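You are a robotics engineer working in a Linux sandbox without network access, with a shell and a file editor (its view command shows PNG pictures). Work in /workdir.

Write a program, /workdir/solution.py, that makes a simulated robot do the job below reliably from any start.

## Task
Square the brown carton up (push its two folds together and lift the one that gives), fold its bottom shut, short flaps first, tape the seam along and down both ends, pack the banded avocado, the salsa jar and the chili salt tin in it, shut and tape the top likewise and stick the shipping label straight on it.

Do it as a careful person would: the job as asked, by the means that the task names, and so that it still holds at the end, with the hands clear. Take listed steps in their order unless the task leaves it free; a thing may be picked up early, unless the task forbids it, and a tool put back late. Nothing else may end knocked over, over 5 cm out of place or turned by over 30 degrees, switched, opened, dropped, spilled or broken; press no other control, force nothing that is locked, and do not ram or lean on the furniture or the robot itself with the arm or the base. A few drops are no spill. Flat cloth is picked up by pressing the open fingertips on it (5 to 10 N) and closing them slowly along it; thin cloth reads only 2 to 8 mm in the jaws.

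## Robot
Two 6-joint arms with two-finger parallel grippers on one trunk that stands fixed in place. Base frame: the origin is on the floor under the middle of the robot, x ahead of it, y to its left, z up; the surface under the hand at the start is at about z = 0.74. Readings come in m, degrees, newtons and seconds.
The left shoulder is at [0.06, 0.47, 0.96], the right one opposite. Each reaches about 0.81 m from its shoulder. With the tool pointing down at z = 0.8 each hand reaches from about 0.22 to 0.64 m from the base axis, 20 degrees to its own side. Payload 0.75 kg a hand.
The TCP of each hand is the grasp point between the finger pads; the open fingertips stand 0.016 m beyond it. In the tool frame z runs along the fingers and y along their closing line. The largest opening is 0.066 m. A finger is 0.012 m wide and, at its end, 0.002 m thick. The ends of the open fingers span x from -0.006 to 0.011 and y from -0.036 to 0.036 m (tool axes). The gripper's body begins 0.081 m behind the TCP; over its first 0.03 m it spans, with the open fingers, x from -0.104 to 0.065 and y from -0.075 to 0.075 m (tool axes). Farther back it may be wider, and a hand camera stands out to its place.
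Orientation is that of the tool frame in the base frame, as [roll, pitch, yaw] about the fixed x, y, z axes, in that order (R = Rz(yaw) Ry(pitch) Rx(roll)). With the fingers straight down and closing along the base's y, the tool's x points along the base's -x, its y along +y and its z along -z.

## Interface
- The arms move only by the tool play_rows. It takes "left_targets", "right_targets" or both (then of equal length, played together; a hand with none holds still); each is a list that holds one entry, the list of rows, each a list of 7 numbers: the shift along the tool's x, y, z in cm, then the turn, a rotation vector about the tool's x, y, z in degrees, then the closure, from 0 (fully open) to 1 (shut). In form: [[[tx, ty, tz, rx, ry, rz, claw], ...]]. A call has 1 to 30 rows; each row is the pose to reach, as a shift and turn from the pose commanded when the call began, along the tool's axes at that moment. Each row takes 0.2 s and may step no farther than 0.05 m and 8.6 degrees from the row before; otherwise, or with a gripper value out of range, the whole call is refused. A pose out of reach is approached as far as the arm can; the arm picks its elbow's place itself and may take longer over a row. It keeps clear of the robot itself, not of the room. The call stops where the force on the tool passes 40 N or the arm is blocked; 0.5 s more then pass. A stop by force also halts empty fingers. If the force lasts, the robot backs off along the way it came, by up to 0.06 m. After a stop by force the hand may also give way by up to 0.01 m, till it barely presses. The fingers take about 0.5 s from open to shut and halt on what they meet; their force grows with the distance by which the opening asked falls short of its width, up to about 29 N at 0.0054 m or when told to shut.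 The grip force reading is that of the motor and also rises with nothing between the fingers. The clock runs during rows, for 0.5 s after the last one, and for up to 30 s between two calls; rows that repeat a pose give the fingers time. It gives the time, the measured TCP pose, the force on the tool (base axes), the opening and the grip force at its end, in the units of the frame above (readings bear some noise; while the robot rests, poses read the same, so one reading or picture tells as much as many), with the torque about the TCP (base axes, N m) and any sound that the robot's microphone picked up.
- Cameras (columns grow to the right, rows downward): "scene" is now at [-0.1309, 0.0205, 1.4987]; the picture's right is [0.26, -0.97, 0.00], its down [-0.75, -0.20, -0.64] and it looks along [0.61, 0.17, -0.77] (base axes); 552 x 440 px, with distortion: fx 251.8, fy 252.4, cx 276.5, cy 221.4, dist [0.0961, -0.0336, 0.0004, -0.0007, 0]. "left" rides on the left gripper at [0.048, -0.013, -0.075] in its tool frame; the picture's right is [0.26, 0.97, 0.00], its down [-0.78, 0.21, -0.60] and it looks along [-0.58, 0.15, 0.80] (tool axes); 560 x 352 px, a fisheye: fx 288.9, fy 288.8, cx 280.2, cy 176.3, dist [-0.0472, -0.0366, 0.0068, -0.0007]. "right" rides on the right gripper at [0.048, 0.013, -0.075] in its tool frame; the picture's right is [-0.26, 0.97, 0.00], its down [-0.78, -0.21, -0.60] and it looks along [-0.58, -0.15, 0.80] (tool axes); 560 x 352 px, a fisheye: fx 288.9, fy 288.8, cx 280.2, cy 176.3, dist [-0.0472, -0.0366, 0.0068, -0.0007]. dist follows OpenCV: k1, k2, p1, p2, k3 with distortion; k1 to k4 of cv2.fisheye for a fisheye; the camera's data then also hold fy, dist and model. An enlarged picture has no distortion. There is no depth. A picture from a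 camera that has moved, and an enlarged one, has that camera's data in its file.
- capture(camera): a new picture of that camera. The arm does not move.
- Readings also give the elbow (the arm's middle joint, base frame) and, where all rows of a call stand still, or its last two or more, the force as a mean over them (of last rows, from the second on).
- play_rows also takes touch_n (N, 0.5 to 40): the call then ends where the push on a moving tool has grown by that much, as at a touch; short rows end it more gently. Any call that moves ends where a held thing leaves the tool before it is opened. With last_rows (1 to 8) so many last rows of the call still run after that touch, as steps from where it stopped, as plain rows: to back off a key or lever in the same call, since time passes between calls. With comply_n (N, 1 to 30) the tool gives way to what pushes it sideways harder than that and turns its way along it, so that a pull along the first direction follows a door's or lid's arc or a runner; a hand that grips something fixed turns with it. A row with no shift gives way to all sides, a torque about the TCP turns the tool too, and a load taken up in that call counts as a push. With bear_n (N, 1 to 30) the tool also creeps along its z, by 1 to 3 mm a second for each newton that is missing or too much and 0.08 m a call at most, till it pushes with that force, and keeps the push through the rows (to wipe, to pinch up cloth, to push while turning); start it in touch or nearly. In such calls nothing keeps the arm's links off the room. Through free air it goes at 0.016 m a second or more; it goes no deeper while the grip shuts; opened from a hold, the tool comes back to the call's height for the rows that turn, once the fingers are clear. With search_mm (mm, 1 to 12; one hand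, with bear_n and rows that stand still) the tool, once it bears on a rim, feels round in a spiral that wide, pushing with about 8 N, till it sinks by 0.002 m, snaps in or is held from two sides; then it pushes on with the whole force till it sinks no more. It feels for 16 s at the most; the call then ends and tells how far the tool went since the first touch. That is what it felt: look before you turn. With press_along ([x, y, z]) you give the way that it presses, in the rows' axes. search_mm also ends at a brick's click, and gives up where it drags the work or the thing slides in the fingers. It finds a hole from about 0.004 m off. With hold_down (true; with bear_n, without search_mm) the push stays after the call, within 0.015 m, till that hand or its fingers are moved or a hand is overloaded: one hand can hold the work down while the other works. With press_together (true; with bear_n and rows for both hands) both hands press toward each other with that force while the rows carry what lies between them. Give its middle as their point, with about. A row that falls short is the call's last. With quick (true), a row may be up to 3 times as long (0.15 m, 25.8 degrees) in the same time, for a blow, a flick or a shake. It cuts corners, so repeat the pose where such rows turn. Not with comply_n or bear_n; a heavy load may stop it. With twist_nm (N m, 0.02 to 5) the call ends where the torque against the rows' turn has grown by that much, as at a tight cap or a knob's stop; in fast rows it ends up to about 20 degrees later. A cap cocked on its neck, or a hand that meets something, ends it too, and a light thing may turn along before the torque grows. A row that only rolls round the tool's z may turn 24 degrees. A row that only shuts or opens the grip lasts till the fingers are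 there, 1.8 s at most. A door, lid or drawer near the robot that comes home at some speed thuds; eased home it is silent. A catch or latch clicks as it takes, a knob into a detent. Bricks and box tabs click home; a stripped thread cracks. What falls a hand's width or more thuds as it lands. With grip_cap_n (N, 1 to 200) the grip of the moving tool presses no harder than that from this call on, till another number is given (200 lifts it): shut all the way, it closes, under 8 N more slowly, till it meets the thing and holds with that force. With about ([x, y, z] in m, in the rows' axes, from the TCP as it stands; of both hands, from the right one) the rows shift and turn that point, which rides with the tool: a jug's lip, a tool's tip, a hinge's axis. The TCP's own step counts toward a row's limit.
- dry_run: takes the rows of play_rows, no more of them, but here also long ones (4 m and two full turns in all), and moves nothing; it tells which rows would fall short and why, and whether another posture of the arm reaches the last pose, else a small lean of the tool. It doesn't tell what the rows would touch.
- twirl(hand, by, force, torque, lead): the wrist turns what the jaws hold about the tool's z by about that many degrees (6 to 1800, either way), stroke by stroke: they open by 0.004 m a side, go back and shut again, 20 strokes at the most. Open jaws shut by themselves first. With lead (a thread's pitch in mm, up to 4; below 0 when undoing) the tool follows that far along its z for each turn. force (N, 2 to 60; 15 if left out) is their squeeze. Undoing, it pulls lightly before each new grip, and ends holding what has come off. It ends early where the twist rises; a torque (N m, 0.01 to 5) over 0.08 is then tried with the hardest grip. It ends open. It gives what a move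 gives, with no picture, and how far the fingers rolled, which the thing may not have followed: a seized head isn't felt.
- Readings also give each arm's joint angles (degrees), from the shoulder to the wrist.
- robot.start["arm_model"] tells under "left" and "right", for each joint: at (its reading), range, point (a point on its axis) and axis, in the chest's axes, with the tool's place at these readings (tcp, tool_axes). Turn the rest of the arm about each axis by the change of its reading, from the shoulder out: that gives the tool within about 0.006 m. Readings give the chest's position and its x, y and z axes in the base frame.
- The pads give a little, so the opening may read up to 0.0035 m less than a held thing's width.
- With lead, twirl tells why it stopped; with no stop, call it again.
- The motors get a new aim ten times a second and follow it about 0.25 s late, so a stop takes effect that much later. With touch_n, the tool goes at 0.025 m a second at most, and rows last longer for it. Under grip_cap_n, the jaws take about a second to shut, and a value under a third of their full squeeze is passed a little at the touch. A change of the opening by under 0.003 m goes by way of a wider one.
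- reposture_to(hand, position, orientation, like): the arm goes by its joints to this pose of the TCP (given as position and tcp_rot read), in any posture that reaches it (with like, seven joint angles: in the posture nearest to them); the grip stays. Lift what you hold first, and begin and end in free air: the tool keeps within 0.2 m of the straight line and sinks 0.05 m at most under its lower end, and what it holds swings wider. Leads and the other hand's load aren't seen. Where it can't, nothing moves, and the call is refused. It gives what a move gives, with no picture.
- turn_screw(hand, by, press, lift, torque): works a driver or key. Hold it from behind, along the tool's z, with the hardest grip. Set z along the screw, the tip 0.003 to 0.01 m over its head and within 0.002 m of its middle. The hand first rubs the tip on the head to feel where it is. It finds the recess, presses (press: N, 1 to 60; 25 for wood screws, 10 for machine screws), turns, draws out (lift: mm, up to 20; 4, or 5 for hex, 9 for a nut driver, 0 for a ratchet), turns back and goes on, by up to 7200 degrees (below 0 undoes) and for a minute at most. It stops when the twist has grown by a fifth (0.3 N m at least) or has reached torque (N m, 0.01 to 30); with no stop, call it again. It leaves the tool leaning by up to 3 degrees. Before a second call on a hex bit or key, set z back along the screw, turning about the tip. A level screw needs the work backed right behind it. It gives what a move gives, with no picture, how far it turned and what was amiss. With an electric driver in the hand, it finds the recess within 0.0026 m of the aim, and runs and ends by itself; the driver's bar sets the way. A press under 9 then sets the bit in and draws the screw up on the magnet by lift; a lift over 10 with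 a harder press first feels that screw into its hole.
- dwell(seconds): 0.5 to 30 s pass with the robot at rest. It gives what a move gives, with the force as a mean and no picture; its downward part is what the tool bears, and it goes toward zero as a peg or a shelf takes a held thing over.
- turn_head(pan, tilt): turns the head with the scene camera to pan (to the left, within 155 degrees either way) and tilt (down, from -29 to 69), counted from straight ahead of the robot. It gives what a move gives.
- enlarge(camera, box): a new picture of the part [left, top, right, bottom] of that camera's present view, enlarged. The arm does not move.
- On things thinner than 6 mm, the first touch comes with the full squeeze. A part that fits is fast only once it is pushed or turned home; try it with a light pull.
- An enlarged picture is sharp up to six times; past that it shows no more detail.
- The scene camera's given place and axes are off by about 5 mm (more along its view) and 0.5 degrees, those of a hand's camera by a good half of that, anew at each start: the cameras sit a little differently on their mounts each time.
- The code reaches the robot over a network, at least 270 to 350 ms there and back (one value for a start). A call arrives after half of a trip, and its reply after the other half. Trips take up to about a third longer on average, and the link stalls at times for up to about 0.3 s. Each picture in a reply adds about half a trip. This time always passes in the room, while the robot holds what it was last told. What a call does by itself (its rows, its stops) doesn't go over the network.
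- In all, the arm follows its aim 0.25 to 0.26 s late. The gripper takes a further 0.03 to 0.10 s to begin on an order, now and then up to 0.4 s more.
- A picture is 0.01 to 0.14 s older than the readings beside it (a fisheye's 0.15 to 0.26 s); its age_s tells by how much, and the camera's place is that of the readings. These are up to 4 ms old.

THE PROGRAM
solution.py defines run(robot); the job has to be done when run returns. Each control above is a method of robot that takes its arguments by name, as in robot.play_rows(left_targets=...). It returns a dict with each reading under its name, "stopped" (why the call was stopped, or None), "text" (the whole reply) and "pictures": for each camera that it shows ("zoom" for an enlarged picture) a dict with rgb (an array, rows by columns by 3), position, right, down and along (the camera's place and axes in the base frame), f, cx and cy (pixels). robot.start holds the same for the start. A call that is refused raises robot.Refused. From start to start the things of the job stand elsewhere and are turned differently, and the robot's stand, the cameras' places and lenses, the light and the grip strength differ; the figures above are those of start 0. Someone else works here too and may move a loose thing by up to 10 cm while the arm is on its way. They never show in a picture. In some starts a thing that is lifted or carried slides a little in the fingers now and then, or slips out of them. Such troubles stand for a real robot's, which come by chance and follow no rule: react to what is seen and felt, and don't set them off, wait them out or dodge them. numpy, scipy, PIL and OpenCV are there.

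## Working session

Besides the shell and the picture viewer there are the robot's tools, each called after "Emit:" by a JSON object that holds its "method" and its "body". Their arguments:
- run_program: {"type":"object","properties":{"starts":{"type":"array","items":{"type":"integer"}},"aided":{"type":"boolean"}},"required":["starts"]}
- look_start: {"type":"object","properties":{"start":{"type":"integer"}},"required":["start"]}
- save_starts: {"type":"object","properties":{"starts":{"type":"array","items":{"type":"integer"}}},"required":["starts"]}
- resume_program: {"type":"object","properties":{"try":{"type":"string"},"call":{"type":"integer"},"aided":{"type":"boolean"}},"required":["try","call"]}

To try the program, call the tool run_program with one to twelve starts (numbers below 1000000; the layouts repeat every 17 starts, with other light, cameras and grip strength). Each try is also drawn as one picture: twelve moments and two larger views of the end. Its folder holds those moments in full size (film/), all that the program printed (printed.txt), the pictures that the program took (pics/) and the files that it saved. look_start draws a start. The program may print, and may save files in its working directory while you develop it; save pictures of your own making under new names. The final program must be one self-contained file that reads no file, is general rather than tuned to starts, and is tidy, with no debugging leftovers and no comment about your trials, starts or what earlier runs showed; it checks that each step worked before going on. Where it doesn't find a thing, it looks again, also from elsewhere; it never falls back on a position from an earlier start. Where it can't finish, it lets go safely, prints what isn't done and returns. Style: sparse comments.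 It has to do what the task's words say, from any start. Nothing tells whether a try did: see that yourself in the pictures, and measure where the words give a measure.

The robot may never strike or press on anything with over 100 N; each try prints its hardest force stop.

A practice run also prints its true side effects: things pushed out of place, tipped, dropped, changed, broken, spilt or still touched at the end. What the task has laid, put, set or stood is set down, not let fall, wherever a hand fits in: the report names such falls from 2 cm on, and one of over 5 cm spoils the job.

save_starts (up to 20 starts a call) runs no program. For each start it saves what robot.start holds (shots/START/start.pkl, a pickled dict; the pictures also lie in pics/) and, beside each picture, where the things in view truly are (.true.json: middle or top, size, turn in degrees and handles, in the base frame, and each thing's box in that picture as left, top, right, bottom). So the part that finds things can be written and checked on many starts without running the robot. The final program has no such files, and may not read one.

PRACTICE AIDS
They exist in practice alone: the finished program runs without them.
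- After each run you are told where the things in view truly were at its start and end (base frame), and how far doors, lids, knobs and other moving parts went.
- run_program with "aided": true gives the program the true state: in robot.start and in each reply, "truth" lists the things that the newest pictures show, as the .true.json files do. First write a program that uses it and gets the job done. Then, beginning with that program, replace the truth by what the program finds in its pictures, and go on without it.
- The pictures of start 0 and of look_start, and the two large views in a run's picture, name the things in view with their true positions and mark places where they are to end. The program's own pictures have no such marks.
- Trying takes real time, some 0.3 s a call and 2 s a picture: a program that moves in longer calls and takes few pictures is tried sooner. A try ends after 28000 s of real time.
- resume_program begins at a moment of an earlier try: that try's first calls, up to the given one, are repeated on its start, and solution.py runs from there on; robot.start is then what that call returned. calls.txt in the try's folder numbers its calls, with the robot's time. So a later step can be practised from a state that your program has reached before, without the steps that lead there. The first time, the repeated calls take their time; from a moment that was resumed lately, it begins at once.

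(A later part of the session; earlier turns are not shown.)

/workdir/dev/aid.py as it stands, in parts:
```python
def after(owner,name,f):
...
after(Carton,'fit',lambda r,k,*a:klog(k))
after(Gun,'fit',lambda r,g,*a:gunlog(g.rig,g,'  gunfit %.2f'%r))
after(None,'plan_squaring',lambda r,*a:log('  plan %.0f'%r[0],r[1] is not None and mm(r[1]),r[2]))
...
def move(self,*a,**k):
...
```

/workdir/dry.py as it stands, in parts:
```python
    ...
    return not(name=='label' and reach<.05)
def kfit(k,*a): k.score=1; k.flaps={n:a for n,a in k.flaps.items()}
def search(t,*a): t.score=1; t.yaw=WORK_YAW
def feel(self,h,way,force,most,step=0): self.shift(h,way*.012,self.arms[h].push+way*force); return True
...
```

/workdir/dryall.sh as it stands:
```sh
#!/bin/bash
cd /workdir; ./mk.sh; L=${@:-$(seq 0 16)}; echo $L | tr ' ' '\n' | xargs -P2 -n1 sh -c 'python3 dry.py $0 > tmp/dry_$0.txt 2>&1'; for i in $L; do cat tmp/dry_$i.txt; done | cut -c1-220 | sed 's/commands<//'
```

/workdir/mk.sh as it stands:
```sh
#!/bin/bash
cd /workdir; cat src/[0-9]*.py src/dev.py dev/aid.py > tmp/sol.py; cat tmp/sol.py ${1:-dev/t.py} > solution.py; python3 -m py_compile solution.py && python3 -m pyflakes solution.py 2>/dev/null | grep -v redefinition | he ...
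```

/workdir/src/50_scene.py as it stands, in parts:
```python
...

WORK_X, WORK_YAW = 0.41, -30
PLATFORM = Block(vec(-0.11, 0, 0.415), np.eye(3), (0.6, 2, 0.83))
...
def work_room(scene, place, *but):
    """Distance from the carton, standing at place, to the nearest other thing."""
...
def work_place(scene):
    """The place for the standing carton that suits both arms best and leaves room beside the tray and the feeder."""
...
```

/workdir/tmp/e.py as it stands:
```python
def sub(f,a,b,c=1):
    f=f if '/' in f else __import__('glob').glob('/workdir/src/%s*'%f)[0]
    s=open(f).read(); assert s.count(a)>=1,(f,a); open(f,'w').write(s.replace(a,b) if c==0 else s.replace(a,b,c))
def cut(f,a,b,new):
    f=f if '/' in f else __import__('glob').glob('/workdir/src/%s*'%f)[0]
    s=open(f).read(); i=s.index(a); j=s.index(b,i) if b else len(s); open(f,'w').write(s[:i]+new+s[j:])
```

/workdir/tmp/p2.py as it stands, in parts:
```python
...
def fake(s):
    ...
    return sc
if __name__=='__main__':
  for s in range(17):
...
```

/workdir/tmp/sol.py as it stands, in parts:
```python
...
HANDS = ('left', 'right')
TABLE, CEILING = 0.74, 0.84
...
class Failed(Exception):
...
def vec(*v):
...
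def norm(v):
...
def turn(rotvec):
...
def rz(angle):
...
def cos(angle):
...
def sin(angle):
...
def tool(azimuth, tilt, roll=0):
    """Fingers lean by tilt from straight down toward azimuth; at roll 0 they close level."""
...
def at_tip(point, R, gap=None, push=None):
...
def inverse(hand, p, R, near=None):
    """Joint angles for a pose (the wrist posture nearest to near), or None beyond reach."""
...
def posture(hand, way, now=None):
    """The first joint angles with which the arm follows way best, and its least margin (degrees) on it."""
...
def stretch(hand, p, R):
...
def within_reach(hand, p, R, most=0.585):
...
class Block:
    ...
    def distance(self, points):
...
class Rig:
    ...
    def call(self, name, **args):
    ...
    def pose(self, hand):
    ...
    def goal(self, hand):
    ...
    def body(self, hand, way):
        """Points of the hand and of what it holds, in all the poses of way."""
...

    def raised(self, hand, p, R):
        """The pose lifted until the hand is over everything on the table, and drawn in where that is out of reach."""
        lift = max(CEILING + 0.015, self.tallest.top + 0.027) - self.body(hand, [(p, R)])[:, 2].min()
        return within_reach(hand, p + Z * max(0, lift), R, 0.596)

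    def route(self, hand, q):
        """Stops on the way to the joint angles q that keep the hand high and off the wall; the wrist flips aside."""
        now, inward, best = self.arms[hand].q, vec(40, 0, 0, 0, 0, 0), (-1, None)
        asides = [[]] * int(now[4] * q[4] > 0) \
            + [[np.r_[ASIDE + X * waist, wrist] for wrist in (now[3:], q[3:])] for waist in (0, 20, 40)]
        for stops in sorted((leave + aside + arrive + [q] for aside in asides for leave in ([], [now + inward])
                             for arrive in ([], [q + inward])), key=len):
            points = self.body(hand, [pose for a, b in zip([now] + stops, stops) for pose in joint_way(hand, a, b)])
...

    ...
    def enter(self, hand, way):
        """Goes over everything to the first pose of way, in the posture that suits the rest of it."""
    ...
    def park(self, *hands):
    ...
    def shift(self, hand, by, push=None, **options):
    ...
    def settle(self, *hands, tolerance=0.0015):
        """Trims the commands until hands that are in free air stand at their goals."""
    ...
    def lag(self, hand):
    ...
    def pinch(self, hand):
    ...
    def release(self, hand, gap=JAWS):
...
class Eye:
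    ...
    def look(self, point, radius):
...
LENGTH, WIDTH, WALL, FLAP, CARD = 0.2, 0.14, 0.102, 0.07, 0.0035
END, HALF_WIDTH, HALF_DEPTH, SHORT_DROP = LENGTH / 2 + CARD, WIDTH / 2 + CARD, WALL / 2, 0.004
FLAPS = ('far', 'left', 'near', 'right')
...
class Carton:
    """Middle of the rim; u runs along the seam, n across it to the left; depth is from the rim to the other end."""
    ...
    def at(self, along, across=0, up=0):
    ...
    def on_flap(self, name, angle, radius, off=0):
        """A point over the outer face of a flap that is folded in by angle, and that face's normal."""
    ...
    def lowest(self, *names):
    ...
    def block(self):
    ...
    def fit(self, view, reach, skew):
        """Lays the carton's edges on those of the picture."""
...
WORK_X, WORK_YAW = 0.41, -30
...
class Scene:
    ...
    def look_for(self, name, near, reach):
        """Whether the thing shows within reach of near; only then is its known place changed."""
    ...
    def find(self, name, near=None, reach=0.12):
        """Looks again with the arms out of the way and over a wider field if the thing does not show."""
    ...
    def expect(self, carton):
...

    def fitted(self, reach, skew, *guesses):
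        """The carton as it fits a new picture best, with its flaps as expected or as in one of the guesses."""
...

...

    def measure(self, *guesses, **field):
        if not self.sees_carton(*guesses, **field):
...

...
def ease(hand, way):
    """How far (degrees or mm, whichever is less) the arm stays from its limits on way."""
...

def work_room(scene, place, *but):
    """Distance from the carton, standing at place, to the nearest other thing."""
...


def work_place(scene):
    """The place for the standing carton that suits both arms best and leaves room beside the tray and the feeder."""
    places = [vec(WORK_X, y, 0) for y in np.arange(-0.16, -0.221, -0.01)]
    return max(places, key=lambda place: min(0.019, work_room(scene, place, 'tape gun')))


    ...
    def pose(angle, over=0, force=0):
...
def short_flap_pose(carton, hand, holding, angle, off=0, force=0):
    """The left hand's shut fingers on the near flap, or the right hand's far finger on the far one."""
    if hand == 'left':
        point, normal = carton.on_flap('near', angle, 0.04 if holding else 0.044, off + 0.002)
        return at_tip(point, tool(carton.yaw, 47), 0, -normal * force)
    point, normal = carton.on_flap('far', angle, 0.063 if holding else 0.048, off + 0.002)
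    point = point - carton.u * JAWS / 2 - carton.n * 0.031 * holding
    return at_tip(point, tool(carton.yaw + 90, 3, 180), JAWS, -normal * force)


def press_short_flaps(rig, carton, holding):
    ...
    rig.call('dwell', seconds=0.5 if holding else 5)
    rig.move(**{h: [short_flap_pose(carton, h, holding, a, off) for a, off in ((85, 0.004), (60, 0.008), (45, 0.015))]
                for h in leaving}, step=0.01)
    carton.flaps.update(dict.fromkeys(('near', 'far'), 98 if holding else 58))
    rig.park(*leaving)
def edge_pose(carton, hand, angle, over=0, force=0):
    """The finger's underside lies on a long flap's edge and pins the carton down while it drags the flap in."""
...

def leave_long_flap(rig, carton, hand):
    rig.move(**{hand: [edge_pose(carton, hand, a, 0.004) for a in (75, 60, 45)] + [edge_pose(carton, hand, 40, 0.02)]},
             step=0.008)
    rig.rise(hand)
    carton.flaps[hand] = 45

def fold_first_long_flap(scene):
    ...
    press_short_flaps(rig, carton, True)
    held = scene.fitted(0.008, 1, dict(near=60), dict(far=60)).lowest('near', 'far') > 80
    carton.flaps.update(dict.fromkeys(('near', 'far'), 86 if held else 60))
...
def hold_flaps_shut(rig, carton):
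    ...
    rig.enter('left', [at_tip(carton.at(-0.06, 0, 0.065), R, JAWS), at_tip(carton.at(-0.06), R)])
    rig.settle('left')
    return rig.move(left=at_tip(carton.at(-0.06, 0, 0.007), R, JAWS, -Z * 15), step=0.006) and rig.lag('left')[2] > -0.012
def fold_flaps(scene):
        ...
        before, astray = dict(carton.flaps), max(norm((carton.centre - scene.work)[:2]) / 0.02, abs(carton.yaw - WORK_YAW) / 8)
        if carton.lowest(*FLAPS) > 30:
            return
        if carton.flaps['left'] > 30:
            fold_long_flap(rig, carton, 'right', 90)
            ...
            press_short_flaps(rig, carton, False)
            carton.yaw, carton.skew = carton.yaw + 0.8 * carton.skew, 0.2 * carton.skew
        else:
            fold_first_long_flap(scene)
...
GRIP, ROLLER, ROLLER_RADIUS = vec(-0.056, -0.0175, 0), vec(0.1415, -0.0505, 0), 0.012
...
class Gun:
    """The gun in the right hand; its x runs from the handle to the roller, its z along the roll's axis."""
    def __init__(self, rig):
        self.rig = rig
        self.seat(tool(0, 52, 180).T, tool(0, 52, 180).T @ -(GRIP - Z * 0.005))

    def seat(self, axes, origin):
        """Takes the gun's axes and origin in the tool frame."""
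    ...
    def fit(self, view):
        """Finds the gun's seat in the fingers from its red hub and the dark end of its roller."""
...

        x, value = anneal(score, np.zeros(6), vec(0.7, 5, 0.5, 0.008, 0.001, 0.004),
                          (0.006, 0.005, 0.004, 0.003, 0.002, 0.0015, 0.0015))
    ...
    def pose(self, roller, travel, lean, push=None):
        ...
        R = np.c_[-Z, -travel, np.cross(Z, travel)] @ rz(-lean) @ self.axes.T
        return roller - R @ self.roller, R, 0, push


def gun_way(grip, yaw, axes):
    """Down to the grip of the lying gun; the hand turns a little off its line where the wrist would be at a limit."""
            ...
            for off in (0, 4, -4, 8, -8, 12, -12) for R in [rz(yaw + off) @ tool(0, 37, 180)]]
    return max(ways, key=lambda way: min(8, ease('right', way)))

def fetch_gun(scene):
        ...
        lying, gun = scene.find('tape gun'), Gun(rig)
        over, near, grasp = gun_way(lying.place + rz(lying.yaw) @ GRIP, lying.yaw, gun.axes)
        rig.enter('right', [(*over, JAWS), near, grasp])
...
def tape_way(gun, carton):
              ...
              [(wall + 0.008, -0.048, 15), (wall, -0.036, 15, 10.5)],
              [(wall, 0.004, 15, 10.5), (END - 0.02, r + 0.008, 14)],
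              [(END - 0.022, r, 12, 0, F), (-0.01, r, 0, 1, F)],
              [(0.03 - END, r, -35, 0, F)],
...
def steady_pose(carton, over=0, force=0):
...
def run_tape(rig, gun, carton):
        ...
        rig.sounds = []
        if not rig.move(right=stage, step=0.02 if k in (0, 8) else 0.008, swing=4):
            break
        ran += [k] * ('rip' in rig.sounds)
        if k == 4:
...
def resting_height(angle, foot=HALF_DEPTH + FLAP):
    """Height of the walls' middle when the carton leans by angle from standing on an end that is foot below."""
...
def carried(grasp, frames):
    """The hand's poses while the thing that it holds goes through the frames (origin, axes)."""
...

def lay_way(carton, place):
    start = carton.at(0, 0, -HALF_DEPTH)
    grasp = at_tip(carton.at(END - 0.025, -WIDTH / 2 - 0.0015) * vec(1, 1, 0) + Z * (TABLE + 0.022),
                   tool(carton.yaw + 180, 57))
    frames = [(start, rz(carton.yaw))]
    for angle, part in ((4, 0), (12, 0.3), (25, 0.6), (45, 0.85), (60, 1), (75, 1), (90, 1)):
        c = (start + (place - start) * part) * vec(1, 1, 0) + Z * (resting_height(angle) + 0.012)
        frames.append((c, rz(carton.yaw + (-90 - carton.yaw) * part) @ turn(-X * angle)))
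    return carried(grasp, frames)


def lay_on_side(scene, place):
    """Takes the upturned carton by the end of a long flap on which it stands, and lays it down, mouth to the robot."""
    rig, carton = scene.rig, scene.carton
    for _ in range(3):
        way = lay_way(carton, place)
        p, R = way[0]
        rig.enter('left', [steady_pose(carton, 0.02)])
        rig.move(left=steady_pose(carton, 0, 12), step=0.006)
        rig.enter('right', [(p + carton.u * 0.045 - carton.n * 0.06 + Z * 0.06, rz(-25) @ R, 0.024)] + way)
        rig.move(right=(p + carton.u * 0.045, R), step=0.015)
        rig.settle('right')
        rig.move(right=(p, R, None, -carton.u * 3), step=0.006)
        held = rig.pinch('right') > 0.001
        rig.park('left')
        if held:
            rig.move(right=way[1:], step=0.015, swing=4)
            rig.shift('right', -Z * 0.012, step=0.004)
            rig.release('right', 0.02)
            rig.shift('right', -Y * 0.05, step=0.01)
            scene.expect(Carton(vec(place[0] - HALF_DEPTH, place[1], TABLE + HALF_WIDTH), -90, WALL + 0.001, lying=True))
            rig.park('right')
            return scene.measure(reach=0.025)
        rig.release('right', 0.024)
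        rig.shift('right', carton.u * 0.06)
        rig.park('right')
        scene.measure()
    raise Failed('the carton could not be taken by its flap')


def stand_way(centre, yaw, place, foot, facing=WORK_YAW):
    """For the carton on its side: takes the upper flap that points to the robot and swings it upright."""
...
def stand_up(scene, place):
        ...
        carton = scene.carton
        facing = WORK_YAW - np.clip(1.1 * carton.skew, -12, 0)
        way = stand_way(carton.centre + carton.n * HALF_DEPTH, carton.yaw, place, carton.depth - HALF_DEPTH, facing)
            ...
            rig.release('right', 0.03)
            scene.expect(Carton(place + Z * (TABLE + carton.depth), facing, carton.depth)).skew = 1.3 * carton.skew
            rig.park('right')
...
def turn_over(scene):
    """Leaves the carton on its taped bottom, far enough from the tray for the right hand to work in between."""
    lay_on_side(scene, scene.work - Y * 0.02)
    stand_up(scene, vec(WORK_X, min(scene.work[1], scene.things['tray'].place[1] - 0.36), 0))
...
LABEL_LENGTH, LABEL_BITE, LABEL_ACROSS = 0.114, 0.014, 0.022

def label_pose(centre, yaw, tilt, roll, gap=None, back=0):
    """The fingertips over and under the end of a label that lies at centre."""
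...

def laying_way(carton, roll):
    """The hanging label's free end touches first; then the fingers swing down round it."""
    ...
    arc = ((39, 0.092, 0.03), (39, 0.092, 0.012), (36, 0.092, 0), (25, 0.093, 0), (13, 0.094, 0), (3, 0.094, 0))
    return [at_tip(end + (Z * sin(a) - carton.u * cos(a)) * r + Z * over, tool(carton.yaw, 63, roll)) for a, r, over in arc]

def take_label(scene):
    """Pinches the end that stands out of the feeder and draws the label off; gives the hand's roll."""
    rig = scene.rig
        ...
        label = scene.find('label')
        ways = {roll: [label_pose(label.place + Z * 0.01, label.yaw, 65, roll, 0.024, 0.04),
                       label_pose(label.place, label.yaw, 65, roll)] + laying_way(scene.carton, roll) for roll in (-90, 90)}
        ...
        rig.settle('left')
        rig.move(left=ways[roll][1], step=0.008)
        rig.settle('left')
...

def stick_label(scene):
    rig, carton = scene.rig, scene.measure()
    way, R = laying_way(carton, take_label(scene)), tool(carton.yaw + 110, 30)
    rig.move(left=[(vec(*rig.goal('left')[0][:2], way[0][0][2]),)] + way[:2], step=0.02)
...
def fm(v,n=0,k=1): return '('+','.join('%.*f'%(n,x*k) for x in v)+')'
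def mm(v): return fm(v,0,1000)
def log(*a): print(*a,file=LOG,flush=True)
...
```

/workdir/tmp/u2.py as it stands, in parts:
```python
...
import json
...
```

```bash
cd /workdir && cat tmp/h.py | head -20; cat > tmp/h2.py <<'E'
exec(open('/workdir/tmp/data.py').read())
for c,y in(((.40,-.143),-27),((.41,-.17),-30),((.41,-.17),-38),((.41,-.2),-30)):
    k=Carton(vec(*c,.912),y,.172); way=lay_way(k,vec(.41,-.18,0)); p,R=way[0]
    W=[(p + k.u * 0.045 - k.n * 0.06 + Z * 0.06, rz(-25) @ R),(p+k.u*.045,R)]+way
    q,m=posture('right',W); print(c,y,m)
    for a in W:
        q=inverse('right',*a[:2],q); print('  ',mm(a[0]),fm(q),'%.3f'%stretch('right',*a[:2]))
    if y==-30: break
g=Gun.__new__(Gun); g.seat(tool(0,52,180).T,vec(0,0,0))
W=gun_way(vec(.491,-.37,.769)+rz(11)@GRIP,11,g.axes); q=None
for a in [(W[0][0]+Z*z,W[0][1]) for z in(.2,.17,.14,.1,.05)]+W:
    q=inverse('right',*a[:2],q); print('  ',mm(a[0]),fm(q),'%.3f'%stretch('right',*a[:2]))
E
python3 tmp/h2.py
```

```text
import pickle,sys,glob
exec(open('/workdir/tmp/off.py').read())
def hist(run):
    f=open('/workdir/runs/%s/hist.pkl'%run,'rb'); H=[]
    while 1:
        try: H.append(pickle.load(f))
        except EOFError: return H
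(0.4, -0.143) -27 -5.810766833507401
   (461,-322,834) (2,47,79,43,95,-139) 0.504
   (488,-268,774) (12,76,32,36,117,-138) 0.596
   (448,-248,774) (15,65,55,36,105,-143) 0.562
   (445,-253,796) (15,62,56,34,108,-139) 0.560
   (402,-280,815) (10,47,85,39,94,-132) 0.484
   (352,-290,844) (7,34,106,46,86,-119) 0.409
   (313,-282,879) (6,26,119,54,86,-100) 0.358
   (299,-270,895) (6,25,124,62,88,-88) 0.335
   (308,-270,901) (5,30,119,63,96,-76) 0.355
   (323,-270,897) (5,38,114,65,103,-64) 0.378
(0.41, -0.17) -30 -2.445830364042493
   (461,-351,834) (-2,46,81,42,94,-140) 0.498
   (491,-299,774) (9,72,39,35,114,-141) 0.588
   (452,-277,774) (12,63,59,35,104,-145) 0.554
   (449,-282,796) (12,60,60,34,107,-141) 0.552
   (405,-299,815) (7,46,87,39,93,-133) 0.479
   (354,-300,844) (5,34,107,46,86,-119) 0.406
   (313,-285,879) (5,26,119,54,86,-100) 0.357
   (299,-270,895) (6,25,124,62,88,-88) 0.335
   (308,-270,901) (5,30,119,63,96,-76) 0.355
   (323,-270,897) (5,38,114,65,103,-64) 0.378
   (439,-398,1079) (5,-23,124,22,30,152) 0.335
   (439,-398,1049) (5,-22,129,28,24,146) 0.314
   (439,-398,1019) (5,-19,133,36,18,136) 0.294
   (439,-398,979) (5,-15,138,62,12,110) 0.272
   (439,-398,929) (5,-7,143,121,13,50) 0.249
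   (439,-398,879) (5,3,146,150,22,20) 0.235
   (439,-398,794) (7,18,139,150,15,19) 0.268
   (439,-398,769) (7,23,138,158,19,12) 0.270
```

```bash
cd /workdir && python3 - <<'E'
exec(open('tmp/e.py').read())
cut('10',"    def raised(self","    def route(self",'''    def raised(self, hand, p, R):
        """The pose lifted over everything on the table; far from the carton less, if that is hard on the wrist."""
        points = self.body(hand, [(p, R)])
        high, low = (within_reach(hand, p + Z * max(0, top - points[:, 2].min()), R, 0.596)
                     for top in (max(CEILING + 0.015, self.tallest.top + 0.027), CEILING + 0.015))
        points[:, 2] = self.tallest.centre[2]
        return low if self.tallest.distance(points).min() > 0.05 and posture(hand, [high, (p, R)])[1] < 5 else high

''')
cut('50',"    def fitted(self","    def measure(self",'''    def fitted(self, carton, reach, skew, *guesses):
        """The carton as it fits a new picture best, with its flaps as expected or as in one of the guesses."""
        view, fits = self.eye.look(carton.block().centre, 0.14 + 2 * reach), []
        for guess in ({}, *guesses):
            fits.append(copy.copy(carton))
            fits[-1].flaps = {**carton.flaps, **guess}
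            fits[-1].fit(view, reach, skew)
        return max(fits, key=lambda fit: fit.score + 0.015 * (fit is fits[0]))

    def sees_carton(self, *guesses, reach=0.015, skew=2):
        """Looks over a wider field if the carton is not where it was expected."""
        best = self.fitted(self.carton, reach, skew, *guesses)
        for reach in (0.035, 0.06, 0.08):
            if best.score < 0.48:
                rough = self.fitted(self.carton, reach, 4, *guesses)
                rough.flaps = self.carton.flaps
                best = max(best, self.fitted(rough, 0.015, 3, *guesses), key=lambda fit: fit.score)
        if best.score > 0.42:
            self.carton.__dict__.update(best.__dict__)
            self.expect(self.carton)
        return best.score > 0.42

''')
sub('50',"np.arange(-0.16, -0.221, -0.01)","np.arange(-0.18, -0.221, -0.01)")
sub('60',"scene.fitted(0.008,","scene.fitted(carton, 0.008,")
sub('60',"carton.n * 0.031 * holding","carton.n * (0.031 if holding else 0.012)")
sub('60',"""def leave_long_flap(rig, carton, hand):
""","""def leave_long_flap(rig, carton, hand):
    rig.call('dwell', seconds=12)
""")
sub('60',"carton.lowest(*FLAPS) > 30","carton.lowest(*FLAPS) > 25")
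sub('60',"carton.flaps['left'] > 30","carton.flaps['left'] > 25")
sub('60',"for a, off in ((85, 0.004), (60, 0.008), (45, 0.015))]","for a, off in ((85, 0.004), (60, 0.008), (45, 0.015))]")
sub('60',"98 if holding else 58","98 if holding else 64")
sub('60',"carton.flaps[hand] = 45","carton.flaps[hand] = 48")
sub('60',"            carton.yaw, carton.skew = carton.yaw + 0.8 * carton.skew, 0.2 * carton.skew\n","            carton.skew /= 2\n")
sub('65',"tool(0, 52, 180).T @ -(GRIP - Z * 0.005))","tool(0, 52, 180).T @ -GRIP)")
sub('65',"vec(0.7, 5, 0.5, 0.008, 0.001, 0.004)","vec(0.7, 5, 0.5, 0.008, 0.001, 0.006)")
sub('65',"lying.place + rz(lying.yaw) @ GRIP, lying.yaw","lying.place + rz(lying.yaw) @ GRIP - Z * 0.003, lying.yaw")
sub('65',"""[(wall, 0.004, 15, 10.5), (END - 0.02, r + 0.008, 14)],
              [(END - 0.022, r, 12, 0, F),""","""[(wall, 0.004, 15, 10.5), (wall, r + 0.012, 15, 3), (END - 0.018, r + 0.014, 14)],
              [(END - 0.02, r, 12, 0, F),""")
sub('65',"""        if not rig.move(right=stage, step=0.02 if k in (0, 8) else 0.008, swing=4):
            break
""","""        if not rig.move(right=stage, step=0.02 if k in (0, 8) else 0.008, swing=4) or norm(rig.lag('right')) > 0.035:
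            rig.move(right=(rig.pose('right')[0] + Z * 0.04,), step=0.01)
            break
""")
cut('70',"def lay_way","def stand_way",'''def lay_way(carton, place):
    """Round the far end to the right long flap, then with the carton to its side."""
    start = carton.at(0, 0, -HALF_DEPTH)
    p, R, *_ = at_tip(carton.at(END - 0.025, -WIDTH / 2 - 0.0015) * vec(1, 1, 0) + Z * (TABLE + 0.028),
                      tool(carton.yaw + 180, 57))
    frames = [(start, rz(carton.yaw))]
    for angle, part in ((4, 0), (12, 0.3), (25, 0.6), (45, 0.85), (60, 1), (75, 1), (90, 1)):
        c = (start + (place - start) * part) * vec(1, 1, 0) + Z * (resting_height(angle) + 0.012)
        frames.append((c, rz(carton.yaw + (-90 - carton.yaw) * part) @ turn(-X * angle)))
    before = p - R[:, 2] * 0.042
    return [(before - carton.n * 0.06 + Z * 0.04, rz(-25) @ R, 0.024), (before, R)] + carried((p, R), frames)


def lay_on_side(scene, place):
    """Takes the upturned carton by the end of a long flap on which it stands, and lays it down, mouth to the robot."""
    rig, carton = scene.rig, scene.carton
    for _ in range(4):
        way = lay_way(carton, place)
        rig.enter('left', [steady_pose(carton, 0.02)])
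        rig.move(left=steady_pose(carton, 0, 12), step=0.006)
        rig.enter('right', way)
        rig.move(right=way[1], step=0.015)
        rig.settle('right')
        rig.move(right=(*way[2], None, -carton.u * 3), step=0.006)
        if rig.pinch('right') > 0.001 and norm(rig.lag('right')) < 0.012:
            rig.park('left')
            rig.move(right=way[3:], step=0.015, swing=4)
            rig.shift('right', -Z * 0.012, step=0.004)
            rig.release('right', 0.02)
            rig.shift('right', -Y * 0.05, step=0.01)
            scene.expect(Carton(vec(place[0] - HALF_DEPTH, place[1], TABLE + HALF_WIDTH), -90, WALL + 0.001, lying=True))
            rig.park('right')
            return scene.measure(reach=0.025)
        rig.release('right', 0.024)
        rig.move(right=way[1::-1], step=0.015)
        rig.park(*HANDS)
        scene.measure()
    raise Failed('the carton could not be taken by its flap')


''')
sub('70',"lay_on_side(scene, scene.work - Y * 0.02)","lay_on_side(scene, vec(WORK_X, min(scene.work[1] - 0.01, -0.18), 0))")
sub('70',"np.clip(1.1 * carton.skew, -12, 0)","np.clip(0.3 * carton.skew, -4, 0)")
sub('70',"skew = 1.3 * carton.skew","skew = carton.skew - 5 * (carton.depth > WALL + 0.01)")
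sub('/workdir/dry.py',"def kfit(k,*a): k.score=1; k.flaps={n:a for n,a in k.flaps.items()}","""RND=np.random.default_rng(S+int(os.environ.get('SEED',0))*17)
def kfit(k,view,reach,skew):
    k.score=1; k.skew=0 if min(k.flaps.values())>10 or k.flaps['near']>40 else k.skew
    if reach>.01 and not hasattr(k,'c0'): k.c0=k.centre,k.yaw
    if reach>.01: k.centre=k.c0[0]+np.r_[RND.uniform(-.008,.008,2),0]+k.n*.015*(k.flaps['left']>20); k.yaw=k.c0[1]+RND.uniform(-3,3)""")
sub('/workdir/dev/aid.py',"after(Gun,'fit',lambda r,g,*a:gunlog(g.rig,g,'  gunfit %.2f'%r))","after(Gun,'fit',lambda r,g,*a:gunlog(g.rig,g,'  gunfit %.2f b%.0f %s'%(r,np.degrees(np.arccos(-g.axes[2,2])),mm(-g.axes.T@g.origin))))")
E
grep -h "release\|carton (" runs/078_start{2,3,4,6}/log.txt | grep -A1 "release.*t90" | cut -c1-120 | head -14; ./dryall.sh 2 3 6 0
```

```text
  release r(443,-97,940)e(-0,-0,-0)F(2,2,-2) C(356,-208,861) y-27 t90 w=79
  carton (402,-152,912) y-27.7 s-11.1 (-2,0,0,-2) 0.59 err(2,-1) y-0.2 |  w=79
--
  release r(403,-640,756)e(2,-1,1)F(1,-2,-7) C(284,-37,861) y-3 t90 w=93 kb=90
  carton (403,-150,912) y-25.4 s-4.0 (86,40,86,47) 0.17  |  w=93 kb=90
--
  release r(442,-96,941)e(-1,0,1)F(8,10,2) C(343,-204,861) y-26 t90 w=76
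  carton (395,-147,912) y-26.1 s-13.1 (1,1,-2,-1) 0.64 err(6,1) y+0.1 |  w=76
--
  release r(446,-100,940)e(1,-2,-0)F(2,4,-1) C(387,-226,861) y-28 t90 w=88
  carton (423,-168,912) y-28.6 s-1.2 (2,-3,-2,1) 0.63 err(1,-4) y-0.2 |  w=88
--
  release r(401,-580,758)e(1,-0,0)F(-2,1,-6) C(266,-111,861) y-26 t90
  carton (425,-129,912) y-37.7 s-2.6 (86,34,86,46) 0.25  |  fb=90 rb=90 w=93
2 | calls | 371 | 30s |   plan -1 (370,-190,750) -0.03 |   plan 12 (401,-112,750) 0
     square_up right leaflet -6 fetch_gun<place_flat<square_up
     fold_bottom left other 8 fold_long_flap<fold_first_long_flap<fold_flaps<fold_bottom
     fold_bottom right other 12 press_short_flaps<fold_first_long_flap<fold_flaps<fold_bottom
     tape_bottom right stretch 0 run_tape<tape_seam<tape_bottom
     turn_over right posture -2 enter<lay_on_side<turn_over
     turn_over right range -2 lay_on_side<turn_over
     fold_top left other 8 fold_long_flap<fold_first_long_flap<fold_flaps<fold_top
     fold_top right other 12 press_short_flaps<fold_first_long_flap<fold_flaps<fold_top
     tape_top right leaflet -8 put_gun_down<tape_seam<tape_top
3 | calls | 108 | 8s |   plan 10 (390,-70,750) -0.03 |   plan 10 (390,-70,750) -0.03 | FAILED tape_bottom Failed('the right hand cannot work at [ 0.45 -0.39  1.09]')
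     fold_bottom left other 8 fold_long_flap<fold_first_long_flap<fold_flaps<fold_bottom
     fold_bottom right other 12 press_short_flaps<fold_first_long_flap<fold_flaps<fold_bottom
     tape_bottom right leaflet -21 fetch_gun<tape_seam<tape_bottom
     tape_bottom right posture -180 enter<sight_gun<tape_seam<tape_bottom
6 | calls | 277 | 14s |   plan 10 (370,-179,750) 0 | FAILED fold_top Failed('the left hand cannot work at [ 0.29 -0.16  0.9 ]')
     fold_bottom left stretch 1 press_short_flaps<fold_flaps<fold_bottom
     fold_bottom left other 8 fold_long_flap<fold_first_long_flap<fold_flaps<fold_bottom
     fold_bottom right other 12 press_short_flaps<fold_first_long_flap<fold_flaps<fold_bottom
     tape_bottom right stretch 0 run_tape<tape_seam<tape_bottom
     turn_over right posture -2 enter<lay_on_side<turn_over
     turn_over right range -1 lay_on_side<turn_over
     fold_top left posture -180 enter<press_short_flaps<fold_flaps<fold_top
0 | calls | 108 | 15s |   plan 8 (440,-110,750) -0.03 |   plan 8 (440,-110,750) -0.03 | FAILED tape_bottom Failed('the right hand cannot work at [ 0.46 -0.39  1.09]')
     fold_bottom left other 8 fold_long_flap<fold_first_long_flap<fold_flaps<fold_bottom
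     fold_bottom right other 12 press_short_flaps<fold_first_long_flap<fold_flaps<fold_bottom
     tape_bottom right posture -180 enter<sight_gun<tape_seam<tape_bottom
```

```bash
cd /workdir && cat > tmp/feas.py <<'E'
exec(open('/workdir/tmp/data.py').read())
import sys
g=Gun.__new__(Gun); g.seat(tool(0,50,180).T,tool(0,50,180).T@-GRIP)
def ops(k):
    o={}
    o['shL']=min(ease('left',[short_flap_pose(k,'left',h,a,off) for a,off in((f,.012),(108,0))]) for h,f in((0,0),(1,60)))
    o['shR']=min(ease('right',[short_flap_pose(k,'right',h,a,off) for a,off in((f,.012),(105,0))]) for h,f in((0,0),(1,60)))
    for h in HANDS: o['lo'+h[0]]=ease(h,[edge_pose(k,h,a) for a in(0,45,90)])
    R=tool(k.yaw-20,45); o['hold']=ease('left',[at_tip(k.at(-.06,0,.065),R),at_tip(k.at(-.06),R)])
    o['stdy']=ease('left',[steady_pose(k)])
    o['tape']=ease('right',sum(tape_way(g,k),[])[1:])
    if k.depth>.15: o['lay']=ease('right',lay_way(k,vec(.41,-.19,0)))
    else: o['lab']=max(ease('left',laying_way(k,r)) for r in(-90,90))
    return o
if __name__=='__main__':
  for d in(.172,.103):
    print('depth',d)
    for yaw in(-38,-30,-22):
      for x in(.39,.41,.43):
        print(yaw,x,*['%.2f:%-26s'%(y,' '.join('%s%d'%(n,v) for n,v in ops(Carton(vec(x,y,TABLE+d),yaw,d)).items() if v<6)) for y in(-.14,-.16,-.18,-.2,-.22)])
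E
python3 tmp/feas.py
```

```text
depth 0.172
-38 0.39 -0.14:shR3                       -0.16:shR5                       -0.18:                           -0.20:stdy-8                     -0.22:lol4 stdy-23              
-38 0.41 -0.14:shR5                       -0.16:                           -0.18:stdy-6                     -0.20:stdy-21                    -0.22:shL4 lol-7 hold3 stdy-36  
-38 0.43 -0.14:                           -0.16:stdy-6                     -0.18:stdy-20                    -0.20:lol-4 stdy-34              -0.22:shL-2 lol-19 hold-4 stdy-49
-30 0.39 -0.14:                           -0.16:                           -0.18:                           -0.20:                           -0.22:shL-8 hold0 stdy0         
-30 0.41 -0.14:lay2                       -0.16:lay3                       -0.18:lay4                       -0.20:shL4 stdy3 lay5            -0.22:shL-13 hold-6 stdy-11 lay5
-30 0.43 -0.14:tape-6 lay-2               -0.16:tape-3 lay-4               -0.18:stdy5 tape-1 lay-2         -0.20:shL0 hold4 stdy-9 tape0 lay-1 -0.22:shL-19 lol-2 hold-13 stdy-24 tape1 lay0
-22 0.39 -0.14:tape-2 lay-3               -0.16:tape1 lay-1                -0.18:tape4 lay0                 -0.20:shL-12 hold3 lay1          -0.22:shL-31 hold-14 lay2       
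-22 0.41 -0.14:tape-19 lay-16             -0.16:tape-15 lay-11             -0.18:shL2 tape-12 lay-7         -0.20:shL-16 hold-2 tape-10 lay-3 -0.22:shL-36 hold-20 tape-8 lay-1
-22 0.43 -0.14:tape-36 lay-35             -0.16:tape-32 lay-30             -0.18:shL-3 tape-30 lay-26       -0.20:shL-22 hold-8 tape-27 lay-23 -0.22:shL-41 hold-26 stdy-2 tape-26 lay-20
depth 0.103
-38 0.39 -0.14:shR3                       -0.16:shR5                       -0.18:stdy3                      -0.20:stdy-4                     -0.22:stdy-20                   
-38 0.41 -0.14:shR5                       -0.16:stdy4                      -0.18:stdy-3                     -0.20:stdy-17                    -0.22:lol0 stdy-32              
-38 0.43 -0.14:stdy3                      -0.16:stdy-3                     -0.18:stdy-17                    -0.20:lol3 stdy-31               -0.22:shL3 lol-11 stdy-46       
-30 0.39 -0.14:                           -0.16:                           -0.18:                           -0.20:                           -0.22:shL-2 stdy1               
-30 0.41 -0.14:                           -0.16:                           -0.18:                           -0.20:stdy2                      -0.22:shL-7 stdy-8 lab2         
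-30 0.43 -0.14:                           -0.16:                           -0.18:stdy3                      -0.20:shL4 stdy-6                -0.22:shL-13 lol4 hold2 stdy-21 lab-4
-22 0.39 -0.14:                           -0.16:                           -0.18:                           -0.20:shL-5                      -0.22:shL-25 hold0 lab-11       
-22 0.41 -0.14:                           -0.16:                           -0.18:shL5                       -0.20:shL-10 lab2                -0.22:shL-30 hold-4 stdy4 lab-16
-22 0.43 -0.14:tape-5                     -0.16:tape-2                     -0.18:shL2 tape0                 -0.20:shL-16 tape3 lab-3         -0.22:shL-35 hold-11 stdy0 tape4 lab-22
```

```bash
cd /workdir && sed -i 's/^WORK_X, WORK_YAW = 0.41, -30/WORK_X, WORK_YAW = 0.395, -32/; s/np.arange(-0.18, -0.221, -0.01)/np.arange(-0.17, -0.221, -0.01)/' src/50_scene.py && ./mk.sh && cat tmp/off.py | head -5; cat > tmp/h3.py <<'E'
__name__='x'; exec(open('/workdir/tmp/p2.py').read())
for s in range(17):
    sc=fake(s); sc.rig=type('R',(),dict(side=-.7))
    w=work_place(sc); T=sc.things
    print(s,mm(w[:2]),'%.0f'%(1000*work_room(sc,w,'tape gun')),'gun %.0f'%(1000*work_room(sc,w)),'| tray',mm(T['tray'].place[:2]),T['tray'].yaw,'label',mm(T['label'].place[:2]),'gun',T['tape gun'].place is not None and mm(T['tape gun'].place[:2]),T['tape gun'].yaw,'flat',mm(T['flat carton'].place[:2]),T['flat carton'].yaw)
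E
python3 tmp/h3.py
```

```text
import os; os.environ['OFFLINE']='1'
exec(open('/workdir/tmp/sol.py').read())
def dense_finger():
    L=((-1.5,9.1,.7,16.3),(-6.5,11.4,7.5,2),(-11.6,13.6,14,-12),(-19,20,18,-30),(-26,26,22,-48),(-26,26,24,-68)); P=[]
    for a,b in zip(L,L[1:]):
0 (395,-170) 78 gun 78 | tray (352,193) -86.0 label (534,180) gun (467,-441) -10.0 flat (364,-135) -89.0
1 (395,-210) 27 gun 27 | tray (405,40) -87.0 label (581,20) gun (432,-532) 11.0 flat (385,-275) -81.0
2 (395,-170) 78 gun 76 | tray (403,212) -95.0 label (558,145) gun (472,-421) 12.0 flat (401,-112) -72.0
3 (395,-170) 78 gun 47 | tray (427,220) -7.0 label (614,235) gun (491,-370) 11.0 flat (426,-78) -86.0
4 (395,-170) 78 gun 78 | tray (392,160) -94.0 label (551,36) gun (436,-556) 8.0 flat (451,-264) -65.0
5 (395,-170) 20 gun 20 | tray (406,59) -103.0 label (584,75) gun (497,-593) 16 flat (476,-272) -104.0
6 (395,-170) 78 gun 78 | tray (369,133) -97.0 label (537,163) gun (447,-459) 16 flat (370,-179) -107.0
7 (395,-170) 26 gun 26 | tray (352,82) 105.0 label (552,11) gun (427,-574) 16 flat (489,-247) -89.0
8 (395,-170) 56 gun 56 | tray (370,84) -15.0 label (560,82) gun (465,-489) 8.0 flat (440,-215) -91.0
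9 (395,-170) 27 gun 27 | tray (333,93) -113.0 label (504,33) gun (421,-494) 4 flat (391,-263) -82.0
10 (395,-170) 52 gun 52 | tray (349,104) -101.0 label (530,0) gun (421,-600) 24 flat (370,-299) -97.0
11 (395,-170) 78 gun 42 | tray (319,255) -88.0 label (526,154) gun (395,-406) 26 flat (341,-133) -108.0
12 (395,-170) 47 gun 47 | tray (342,77) 0.0 label (543,103) gun (446,-469) 0 flat (407,-185) -90.0
13 (395,-170) 51 gun 51 | tray (425,108) -83.0 label (588,119) gun (519,-506) 7 flat (531,-220) -67.0
14 (395,-170) 78 gun 6 | tray (383,310) -95.0 label (561,207) gun (443,-361) 18 flat (443,-13) 51.0
15 (395,-170) 48 gun 48 | tray (339,101) -99.0 label (497,10) gun (421,-516) 25 flat (397,-270) -79.0
16 (395,-170) 65 gun 65 | tray (473,150) 179.0 label (536,-19) gun (426,-591) 14 flat (361,-274) -100.0
```

```bash
cd /workdir && python3 - <<'E'
exec(open('tmp/e.py').read())
sub('50',"places = [vec(WORK_X, y, 0) for y in np.arange(-0.17, -0.221, -0.01)]","places = [vec(WORK_X - 0.4 * aside, -0.17 - aside, 0) for aside in np.arange(0, 0.051, 0.005)]")
sub('50',"def work_room(",'''def easiest(hand, ways, enough=6):
    """The first of ways that leaves the arm enough room, or else the one that leaves it most."""
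    return max(ways, key=lambda way: min(enough, ease(hand, way)))


def work_room(''')
sub('60',"return at_tip(point, tool(carton.yaw, 47), 0, -normal * force)","return at_tip(point, tool(carton.yaw - swerve, 47), 0, -normal * force)")
sub('60',"""    if hand == 'left':
        point, normal = carton.on_flap('near',""","""    if hand == 'left':
        swerve = np.clip(carton.yaw + 35, 0, 12)
        point, normal = carton.on_flap('near',""")
sub('65',"return max(ways, key=lambda way: min(8, ease('right', way)))","return easiest('right', ways, 8)")
E
./dryall.sh 0 1 3 5 6 7 | grep -v "other 8\|other 12"
```

```text
0 | calls | 359 | 32s |   plan 8 (440,-110,750) -0.03 |   plan 8 (440,-110,750) -0.03
     tape_bottom right stretch 0 run_tape<tape_seam<tape_bottom
1 | calls | 346 | 23s |   plan -1 (370,-290,750) -0.03 |   plan 12 (380,-270,750) -0.03 |   plan 12 (380,-270,750) -0.03 | FAILED fold_top Failed('the flaps did not stay folded')
3 | calls | 364 | 22s |   plan 10 (390,-70,750) -0.03 |   plan 10 (390,-70,750) -0.03
     tape_bottom right leaflet -21 fetch_gun<tape_seam<tape_bottom
     tape_bottom right carton 0 swing<enter<put_gun_down<tape_seam
     tape_top right leaflet -23 put_gun_down<tape_seam<tape_top
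5 | calls | 345 | 37s |   plan 4 (380,-250,750) -0.03 |   plan 4 (380,-250,750) -0.03 |   plan 4 (380,-250,750) -0.03 | FAILED fold_top Failed('the flaps did not stay folded')
6 | calls | 324 | 16s |   plan 10 (370,-179,750) 0 | FAILED fold_top Failed('the flaps did not stay folded')
     fold_top left posture 3 enter<press_short_flaps<fold_flaps<fold_top
     fold_top left stretch 3 press_short_flaps<fold_flaps<fold_top
7 | calls | 328 | 22s |   plan 10 (350,-280,750) -0.03 |   plan 10 (350,-280,750) -0.03 | FAILED fold_top Failed('the flaps did not stay folded')
```

```bash
cd /workdir && python3 - <<'E'
exec(open('tmp/e.py').read())
sub('10',"posture(hand, [high, (p, R)])[1] < 5 else high","posture(hand, [high, (p, R)])[1] < 0 else high")
sub('/workdir/dry.py',"def search(t,*a)","after(None,'slide_carton',lambda r,rig,k,*a:k.__dict__.pop('c0',0))\ndef search(t,*a)")
sub('/workdir/dry.py',"k.skew=0 if min(k.flaps.values())>10 or k.flaps['near']>40 else k.skew","k.skew=0 if k.flaps['near']>40 else k.skew")
E
./dryall.sh 1 3 5 6 7 8 9 10 | grep -v "other 8\|other 12"
```

```text
1 | calls | 360 | 25s |   plan -1 (370,-290,750) -0.03 |   plan 12 (380,-270,750) -0.03 |   plan 12 (380,-270,750) -0.03
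3 | calls | 364 | 20s |   plan 10 (390,-70,750) -0.03 |   plan 10 (390,-70,750) -0.03
     tape_bottom right leaflet -21 fetch_gun<tape_seam<tape_bottom
     tape_bottom right carton 0 swing<enter<put_gun_down<tape_seam
     tape_top right leaflet -23 put_gun_down<tape_seam<tape_top
5 | calls | 358 | 41s |   plan 4 (380,-250,750) -0.03 |   plan 4 (380,-250,750) -0.03 |   plan 4 (380,-250,750) -0.03
6 | calls | 335 | 18s |   plan 10 (370,-179,750) 0
7 | calls | 341 | 27s |   plan 10 (350,-280,750) -0.03 |   plan 10 (350,-280,750) -0.03
     stick_label left posture 2 enter<take_label<stick_label
     stick_label left range 3 pinch<take_label<stick_label
8 | calls | 389 | 35s |   plan -4 (360,-250,750) 0.03 |   plan 9 (380,-270,750) -0.03 |   plan 9 (380,-270,750) -0.03
     square_up right leaflet 3 fetch_gun<place_flat<square_up
     tape_top right leaflet 0 put_gun_down<tape_seam<tape_top
9 | calls | 352 | 24s |   plan -1 (360,-250,750) -0.03 |   plan 13 (391,-263,750) -0.03
     square_up right platform 1 fetch_gun<place_flat<square_up
     tape_bottom right stretch 2 run_tape<tape_seam<tape_bottom
     tape_top right platform 4 put_gun_down<tape_seam<tape_top
10 | calls | 338 | 19s |   plan 10 (350,-270,750) -0.03 |   plan 10 (350,-270,750) -0.03
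     stick_label left posture -5 enter<take_label<stick_label
     stick_label left range -4 pinch<take_label<stick_label
     stick_label left stretch 1 stick_label
```

```bash
cd /workdir && python3 - <<'E'
exec(open('tmp/e.py').read())
sub('10',"""        now, inward, best = self.arms[hand].q, vec(40, 0, 0, 0, 0, 0), (-1, None)
""","""        now, best = self.arms[hand].q, (-1, None)
        leaves, arrivals = ([[]] + [[end + by] for by in (vec(40, 0, 0, 0, 0, 0), vec(0, -25, 0, 0, 0, 0))] for end in (now, q))
""")
sub('10',"""for aside in asides for leave in ([], [now + inward])
                             for arrive in ([], [q + inward])), key=len):""","""for aside in asides for leave in leaves for arrive in arrivals),
                            key=len):""")
cut('80',"        ways = {roll:","        rig.settle('left')","""        way = easiest('left', [[label_pose(label.place + Z * 0.01, label.yaw, tilt, roll, 0.024, 0.04),
                                label_pose(label.place, label.yaw, tilt, roll)] + laying_way(scene.carton, tilt, roll)
                               for tilt in (65, 62, 68, 59) for roll in (-90, 90)])
        rig.enter('left', way)
""")
sub('80',"rig.move(left=ways[roll][1], step=0.008)","rig.move(left=way[1], step=0.008)")
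sub('80',"            return roll\n","            return way[2:]\n")
sub('80',"gives the hand's roll.","gives the way on which to lay it.")
sub('80',"def laying_way(carton, roll):","def laying_way(carton, tilt, roll):")
sub('80',"tool(carton.yaw, 63, roll))","tool(carton.yaw, tilt - 2, roll))")
sub('80',"way, R = laying_way(carton, take_label(scene)), tool","way, R = take_label(scene), tool")
E
./mk.sh; cat > tmp/h3.py <<'E'
__name__='x'; exec(open('/workdir/tmp/p2.py').read())
for s in range(17):
    sc=fake(s); L=sc.things['label']; o=[]
    for tilt in(55,59,62,65,68,72):
        o.append('%d:'%tilt+'/'.join('%.0f'%ease('left',[label_pose(L.place+Z*.01,L.yaw,tilt,r,.024,.04),label_pose(L.place,L.yaw,tilt,r)]) for r in(-90,90)))
    print(s,mm(L.place[:2]),L.yaw,*o,fm(inverse('left',*label_pose(L.place,L.yaw,65,-90)[:2])))
E
python3 tmp/h3.py
```

```text
0 (534,180) -23.0 55:43/43 59:41/41 62:40/40 65:38/38 68:37/37 72:34/34 (37,32,126,-161,44,-98)
1 (581,20) -16.0 55:23/23 59:23/22 62:22/22 65:22/21 68:21/20 72:19/19 (52,48,85,-111,35,-138)
2 (558,145) -18.0 55:38/38 59:37/36 62:36/35 65:34/34 68:33/33 72:31/31 (42,36,116,-144,40,-108)
3 (614,235) -4.0 55:36/36 59:35/35 62:34/34 65:33/33 68:32/31 72:30/29 (34,37,112,-135,40,-114)
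4 (551,36) 8.0 55:16/15 59:16/14 62:15/13 65:14/13 68:13/11 72:11/10 (61,56,69,-79,60,-153)
5 (584,75) -13.0 55:28/28 59:28/27 62:27/26 65:26/25 68:25/24 72:23/23 (49,44,95,-118,37,-129)
6 (537,163) -25.0 55:42/41 59:40/40 62:39/39 65:38/37 68:36/36 72:34/33 (38,32,124,-163,42,-98)
7 (552,11) 15.0 55:5/2 59:4/1 62:3/0 65:2/-1 68:1/-2 72:-1/-3 (63,68,44,-70,71,-164)
8 (560,82) -3.0 55:28/27 59:27/26 62:26/25 65:25/24 68:24/23 72:22/21 (55,45,93,-101,46,-136)
9 (504,33) 0.0 55:25/24 59:24/23 62:23/22 65:22/21 68:20/20 72:19/18 (65,48,86,-88,55,-142)
10 (530,0) 19.0 55:-2/-6 59:-3/-5 62:-4/-6 65:-5/-6 68:-6/-7 72:-0/-8 (66,75,29,-67,80,-169)
11 (526,154) 11.0 55:32/31 59:31/30 62:30/29 65:28/28 68:27/26 72:25/24 (57,42,101,-91,57,-132)
12 (543,103) -28.0 55:37/37 59:36/36 62:35/35 65:34/34 68:33/32 72:31/30 (43,36,115,-158,37,-102)
13 (588,119) -24.0 55:34/34 59:33/33 62:32/32 65:31/31 68:30/30 72:28/28 (39,39,108,-155,33,-105)
14 (561,207) -8.0 55:40/40 59:39/38 62:37/37 65:36/36 68:35/34 72:32/32 (40,34,120,-136,44,-110)
15 (497,10) 5.0 55:19/18 59:18/17 62:17/16 65:16/15 68:15/14 72:13/12 (67,54,73,-79,62,-150)
16 (536,-19) -27.0 55:26/26 59:26/25 62:25/24 65:24/24 68:23/23 72:22/21 (55,46,91,-125,31,-128)
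```

```bash
cd /workdir && python3 - <<'E'
exec(open('tmp/e.py').read())
cut('80',"def label_pose","def stick_label",'''def label_way(label, carton, roll, swerve):
    """To the end of the label in the feeder; then its free end touches the carton and the fingers swing down round it."""
    grasp, laying = (tool(yaw, tilt, roll) @ turn(Y * swerve) for yaw, tilt in ((label.yaw, 65), (carton.yaw, 63)))
    along, end = rz(label.yaw)[:, 0], carton.at(LABEL_LENGTH / 2, LABEL_ACROSS, CARD)
    bite = label.place - along * (LABEL_LENGTH / 2 - LABEL_BITE)
    arc = ((39, 0.092, 0.03), (39, 0.092, 0.012), (36, 0.092, 0), (25, 0.093, 0), (13, 0.094, 0), (3, 0.094, 0))
    return [at_tip(bite - along * 0.04 + Z * 0.01, grasp, 0.024), at_tip(bite, grasp)] \\
        + [at_tip(end + (Z * sin(a) - carton.u * cos(a)) * r + Z * over, laying) for a, r, over in arc]


def take_label(scene):
    """Pinches the end that stands out of the feeder and draws the label off; gives the way on which to lay it."""
    rig = scene.rig
    for _ in range(4):
        label = scene.find('label')
        way = easiest('left', [label_way(label, scene.carton, roll, swerve)
                               for swerve in (0, 6, -6, 12, -12, 18, -18) for roll in (-90, 90)])
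        rig.enter('left', way)
        rig.settle('left')
        rig.move(left=way[1], step=0.008)
        rig.settle('left')
        rig.pinch('left')
        p, back = rig.goal('left')[0], -rz(label.yaw)[:, 0]
        rig.move(left=[(p + back * b + Z * up,) for b, up in ((0.02, 0.005), (0.06, 0.015), (0.1, 0.035), (0.1, 0.085))],
                 step=0.008)
        if not scene.look_for('label', label.place, 0.03):
            return way[2:]
        rig.park('left')
    raise Failed('the label could not be taken from the feeder')


''')
E
./dryall.sh 3 7 10 11 12 13 15 16 | grep -v "other 8\|other 12"
```

```text
3 | calls | 361 | 23s |   plan 10 (390,-70,750) -0.03 |   plan 10 (390,-70,750) -0.03
     tape_bottom right leaflet -21 fetch_gun<tape_seam<tape_bottom
     tape_top right leaflet -23 put_gun_down<tape_seam<tape_top
7 | calls | 343 | 30s |   plan 10 (350,-280,750) -0.03 |   plan 10 (350,-280,750) -0.03
10 | calls | 340 | 23s |   plan 10 (350,-270,750) -0.03 |   plan 10 (350,-270,750) -0.03
11 | calls | 362 | 28s |   plan 8 (370,-110,750) -0.03 |   plan 8 (370,-110,750) -0.03
     tape_bottom right platform -2 fetch_gun<tape_seam<tape_bottom
     tape_top right platform 0 put_gun_down<tape_seam<tape_top
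12 | calls | 362 | 32s |   plan -4 (410,-220,750) -0.03 |   plan 10 (380,-270,750) -0.03 |   plan 10 (380,-270,750) -0.03
     turn_over right posture 2 enter<lay_on_side<turn_over
     turn_over right range 2 lay_on_side<turn_over
13 | calls | 390 | 28s |   plan -1 (400,-270,750) -0.03 |   plan 9 (440,-220,750) 0 |   plan 9 (440,-220,750) 0
     square_up right leaflet -38 fetch_gun<place_flat<square_up
     tape_top right leaflet -38 put_gun_down<tape_seam<tape_top
15 | calls | 360 | 31s |   plan -3 (350,-230,750) -0.03 |   plan 13 (370,-270,750) -0.03 |   plan 13 (370,-270,750) -0.03
16 | calls | 371 | 29s |   plan 7 (350,-270,750) -0.03 |   plan 7 (350,-270,750) -0.03
```

```bash
cd /workdir && cat > sumup.sh <<'E'
#!/bin/bash
# sumup.sh run : one-line status per start
for d in /workdir/runs/$1_start*; do echo "$(basename $d): $(grep -a '^MARK' $d/log.txt | tail -1 | cut -d' ' -f2-6) | $(grep -a 'FAILED\|ALL DONE' $d/log.txt | cut -c1-110) | stops $(grep -ac 'stopped in' $d/log.txt) open $(grep -a 'open_flat' $d/log.txt | cut -c13 | tr -d '\n') short $(grep -ac 'press_short' $d/log.txt) long $(grep -ac 'fold_long' $d/log.txt) slide $(grep -ac 'slide_carton' $d/log.txt) tape $(grep -a 'run_tape' $d/log.txt | cut -c12 | tr -d '\n') shows $(grep -a 'tape_shows' $d/log.txt | cut -c14 | tr -d '\n')"; done
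E
cat > lg.sh <<'E'
#!/bin/bash
# lg.sh run_start from [to] [width]: log lines between marks
grep -av '^  look' /workdir/runs/$1/log.txt | sed -n "/MARK $2/,/MARK ${3:-zzz}/p" | cut -c1-${4:-150}
E
chmod +x sumup.sh lg.sh; ./mk.sh
```

```text
(no output)
```

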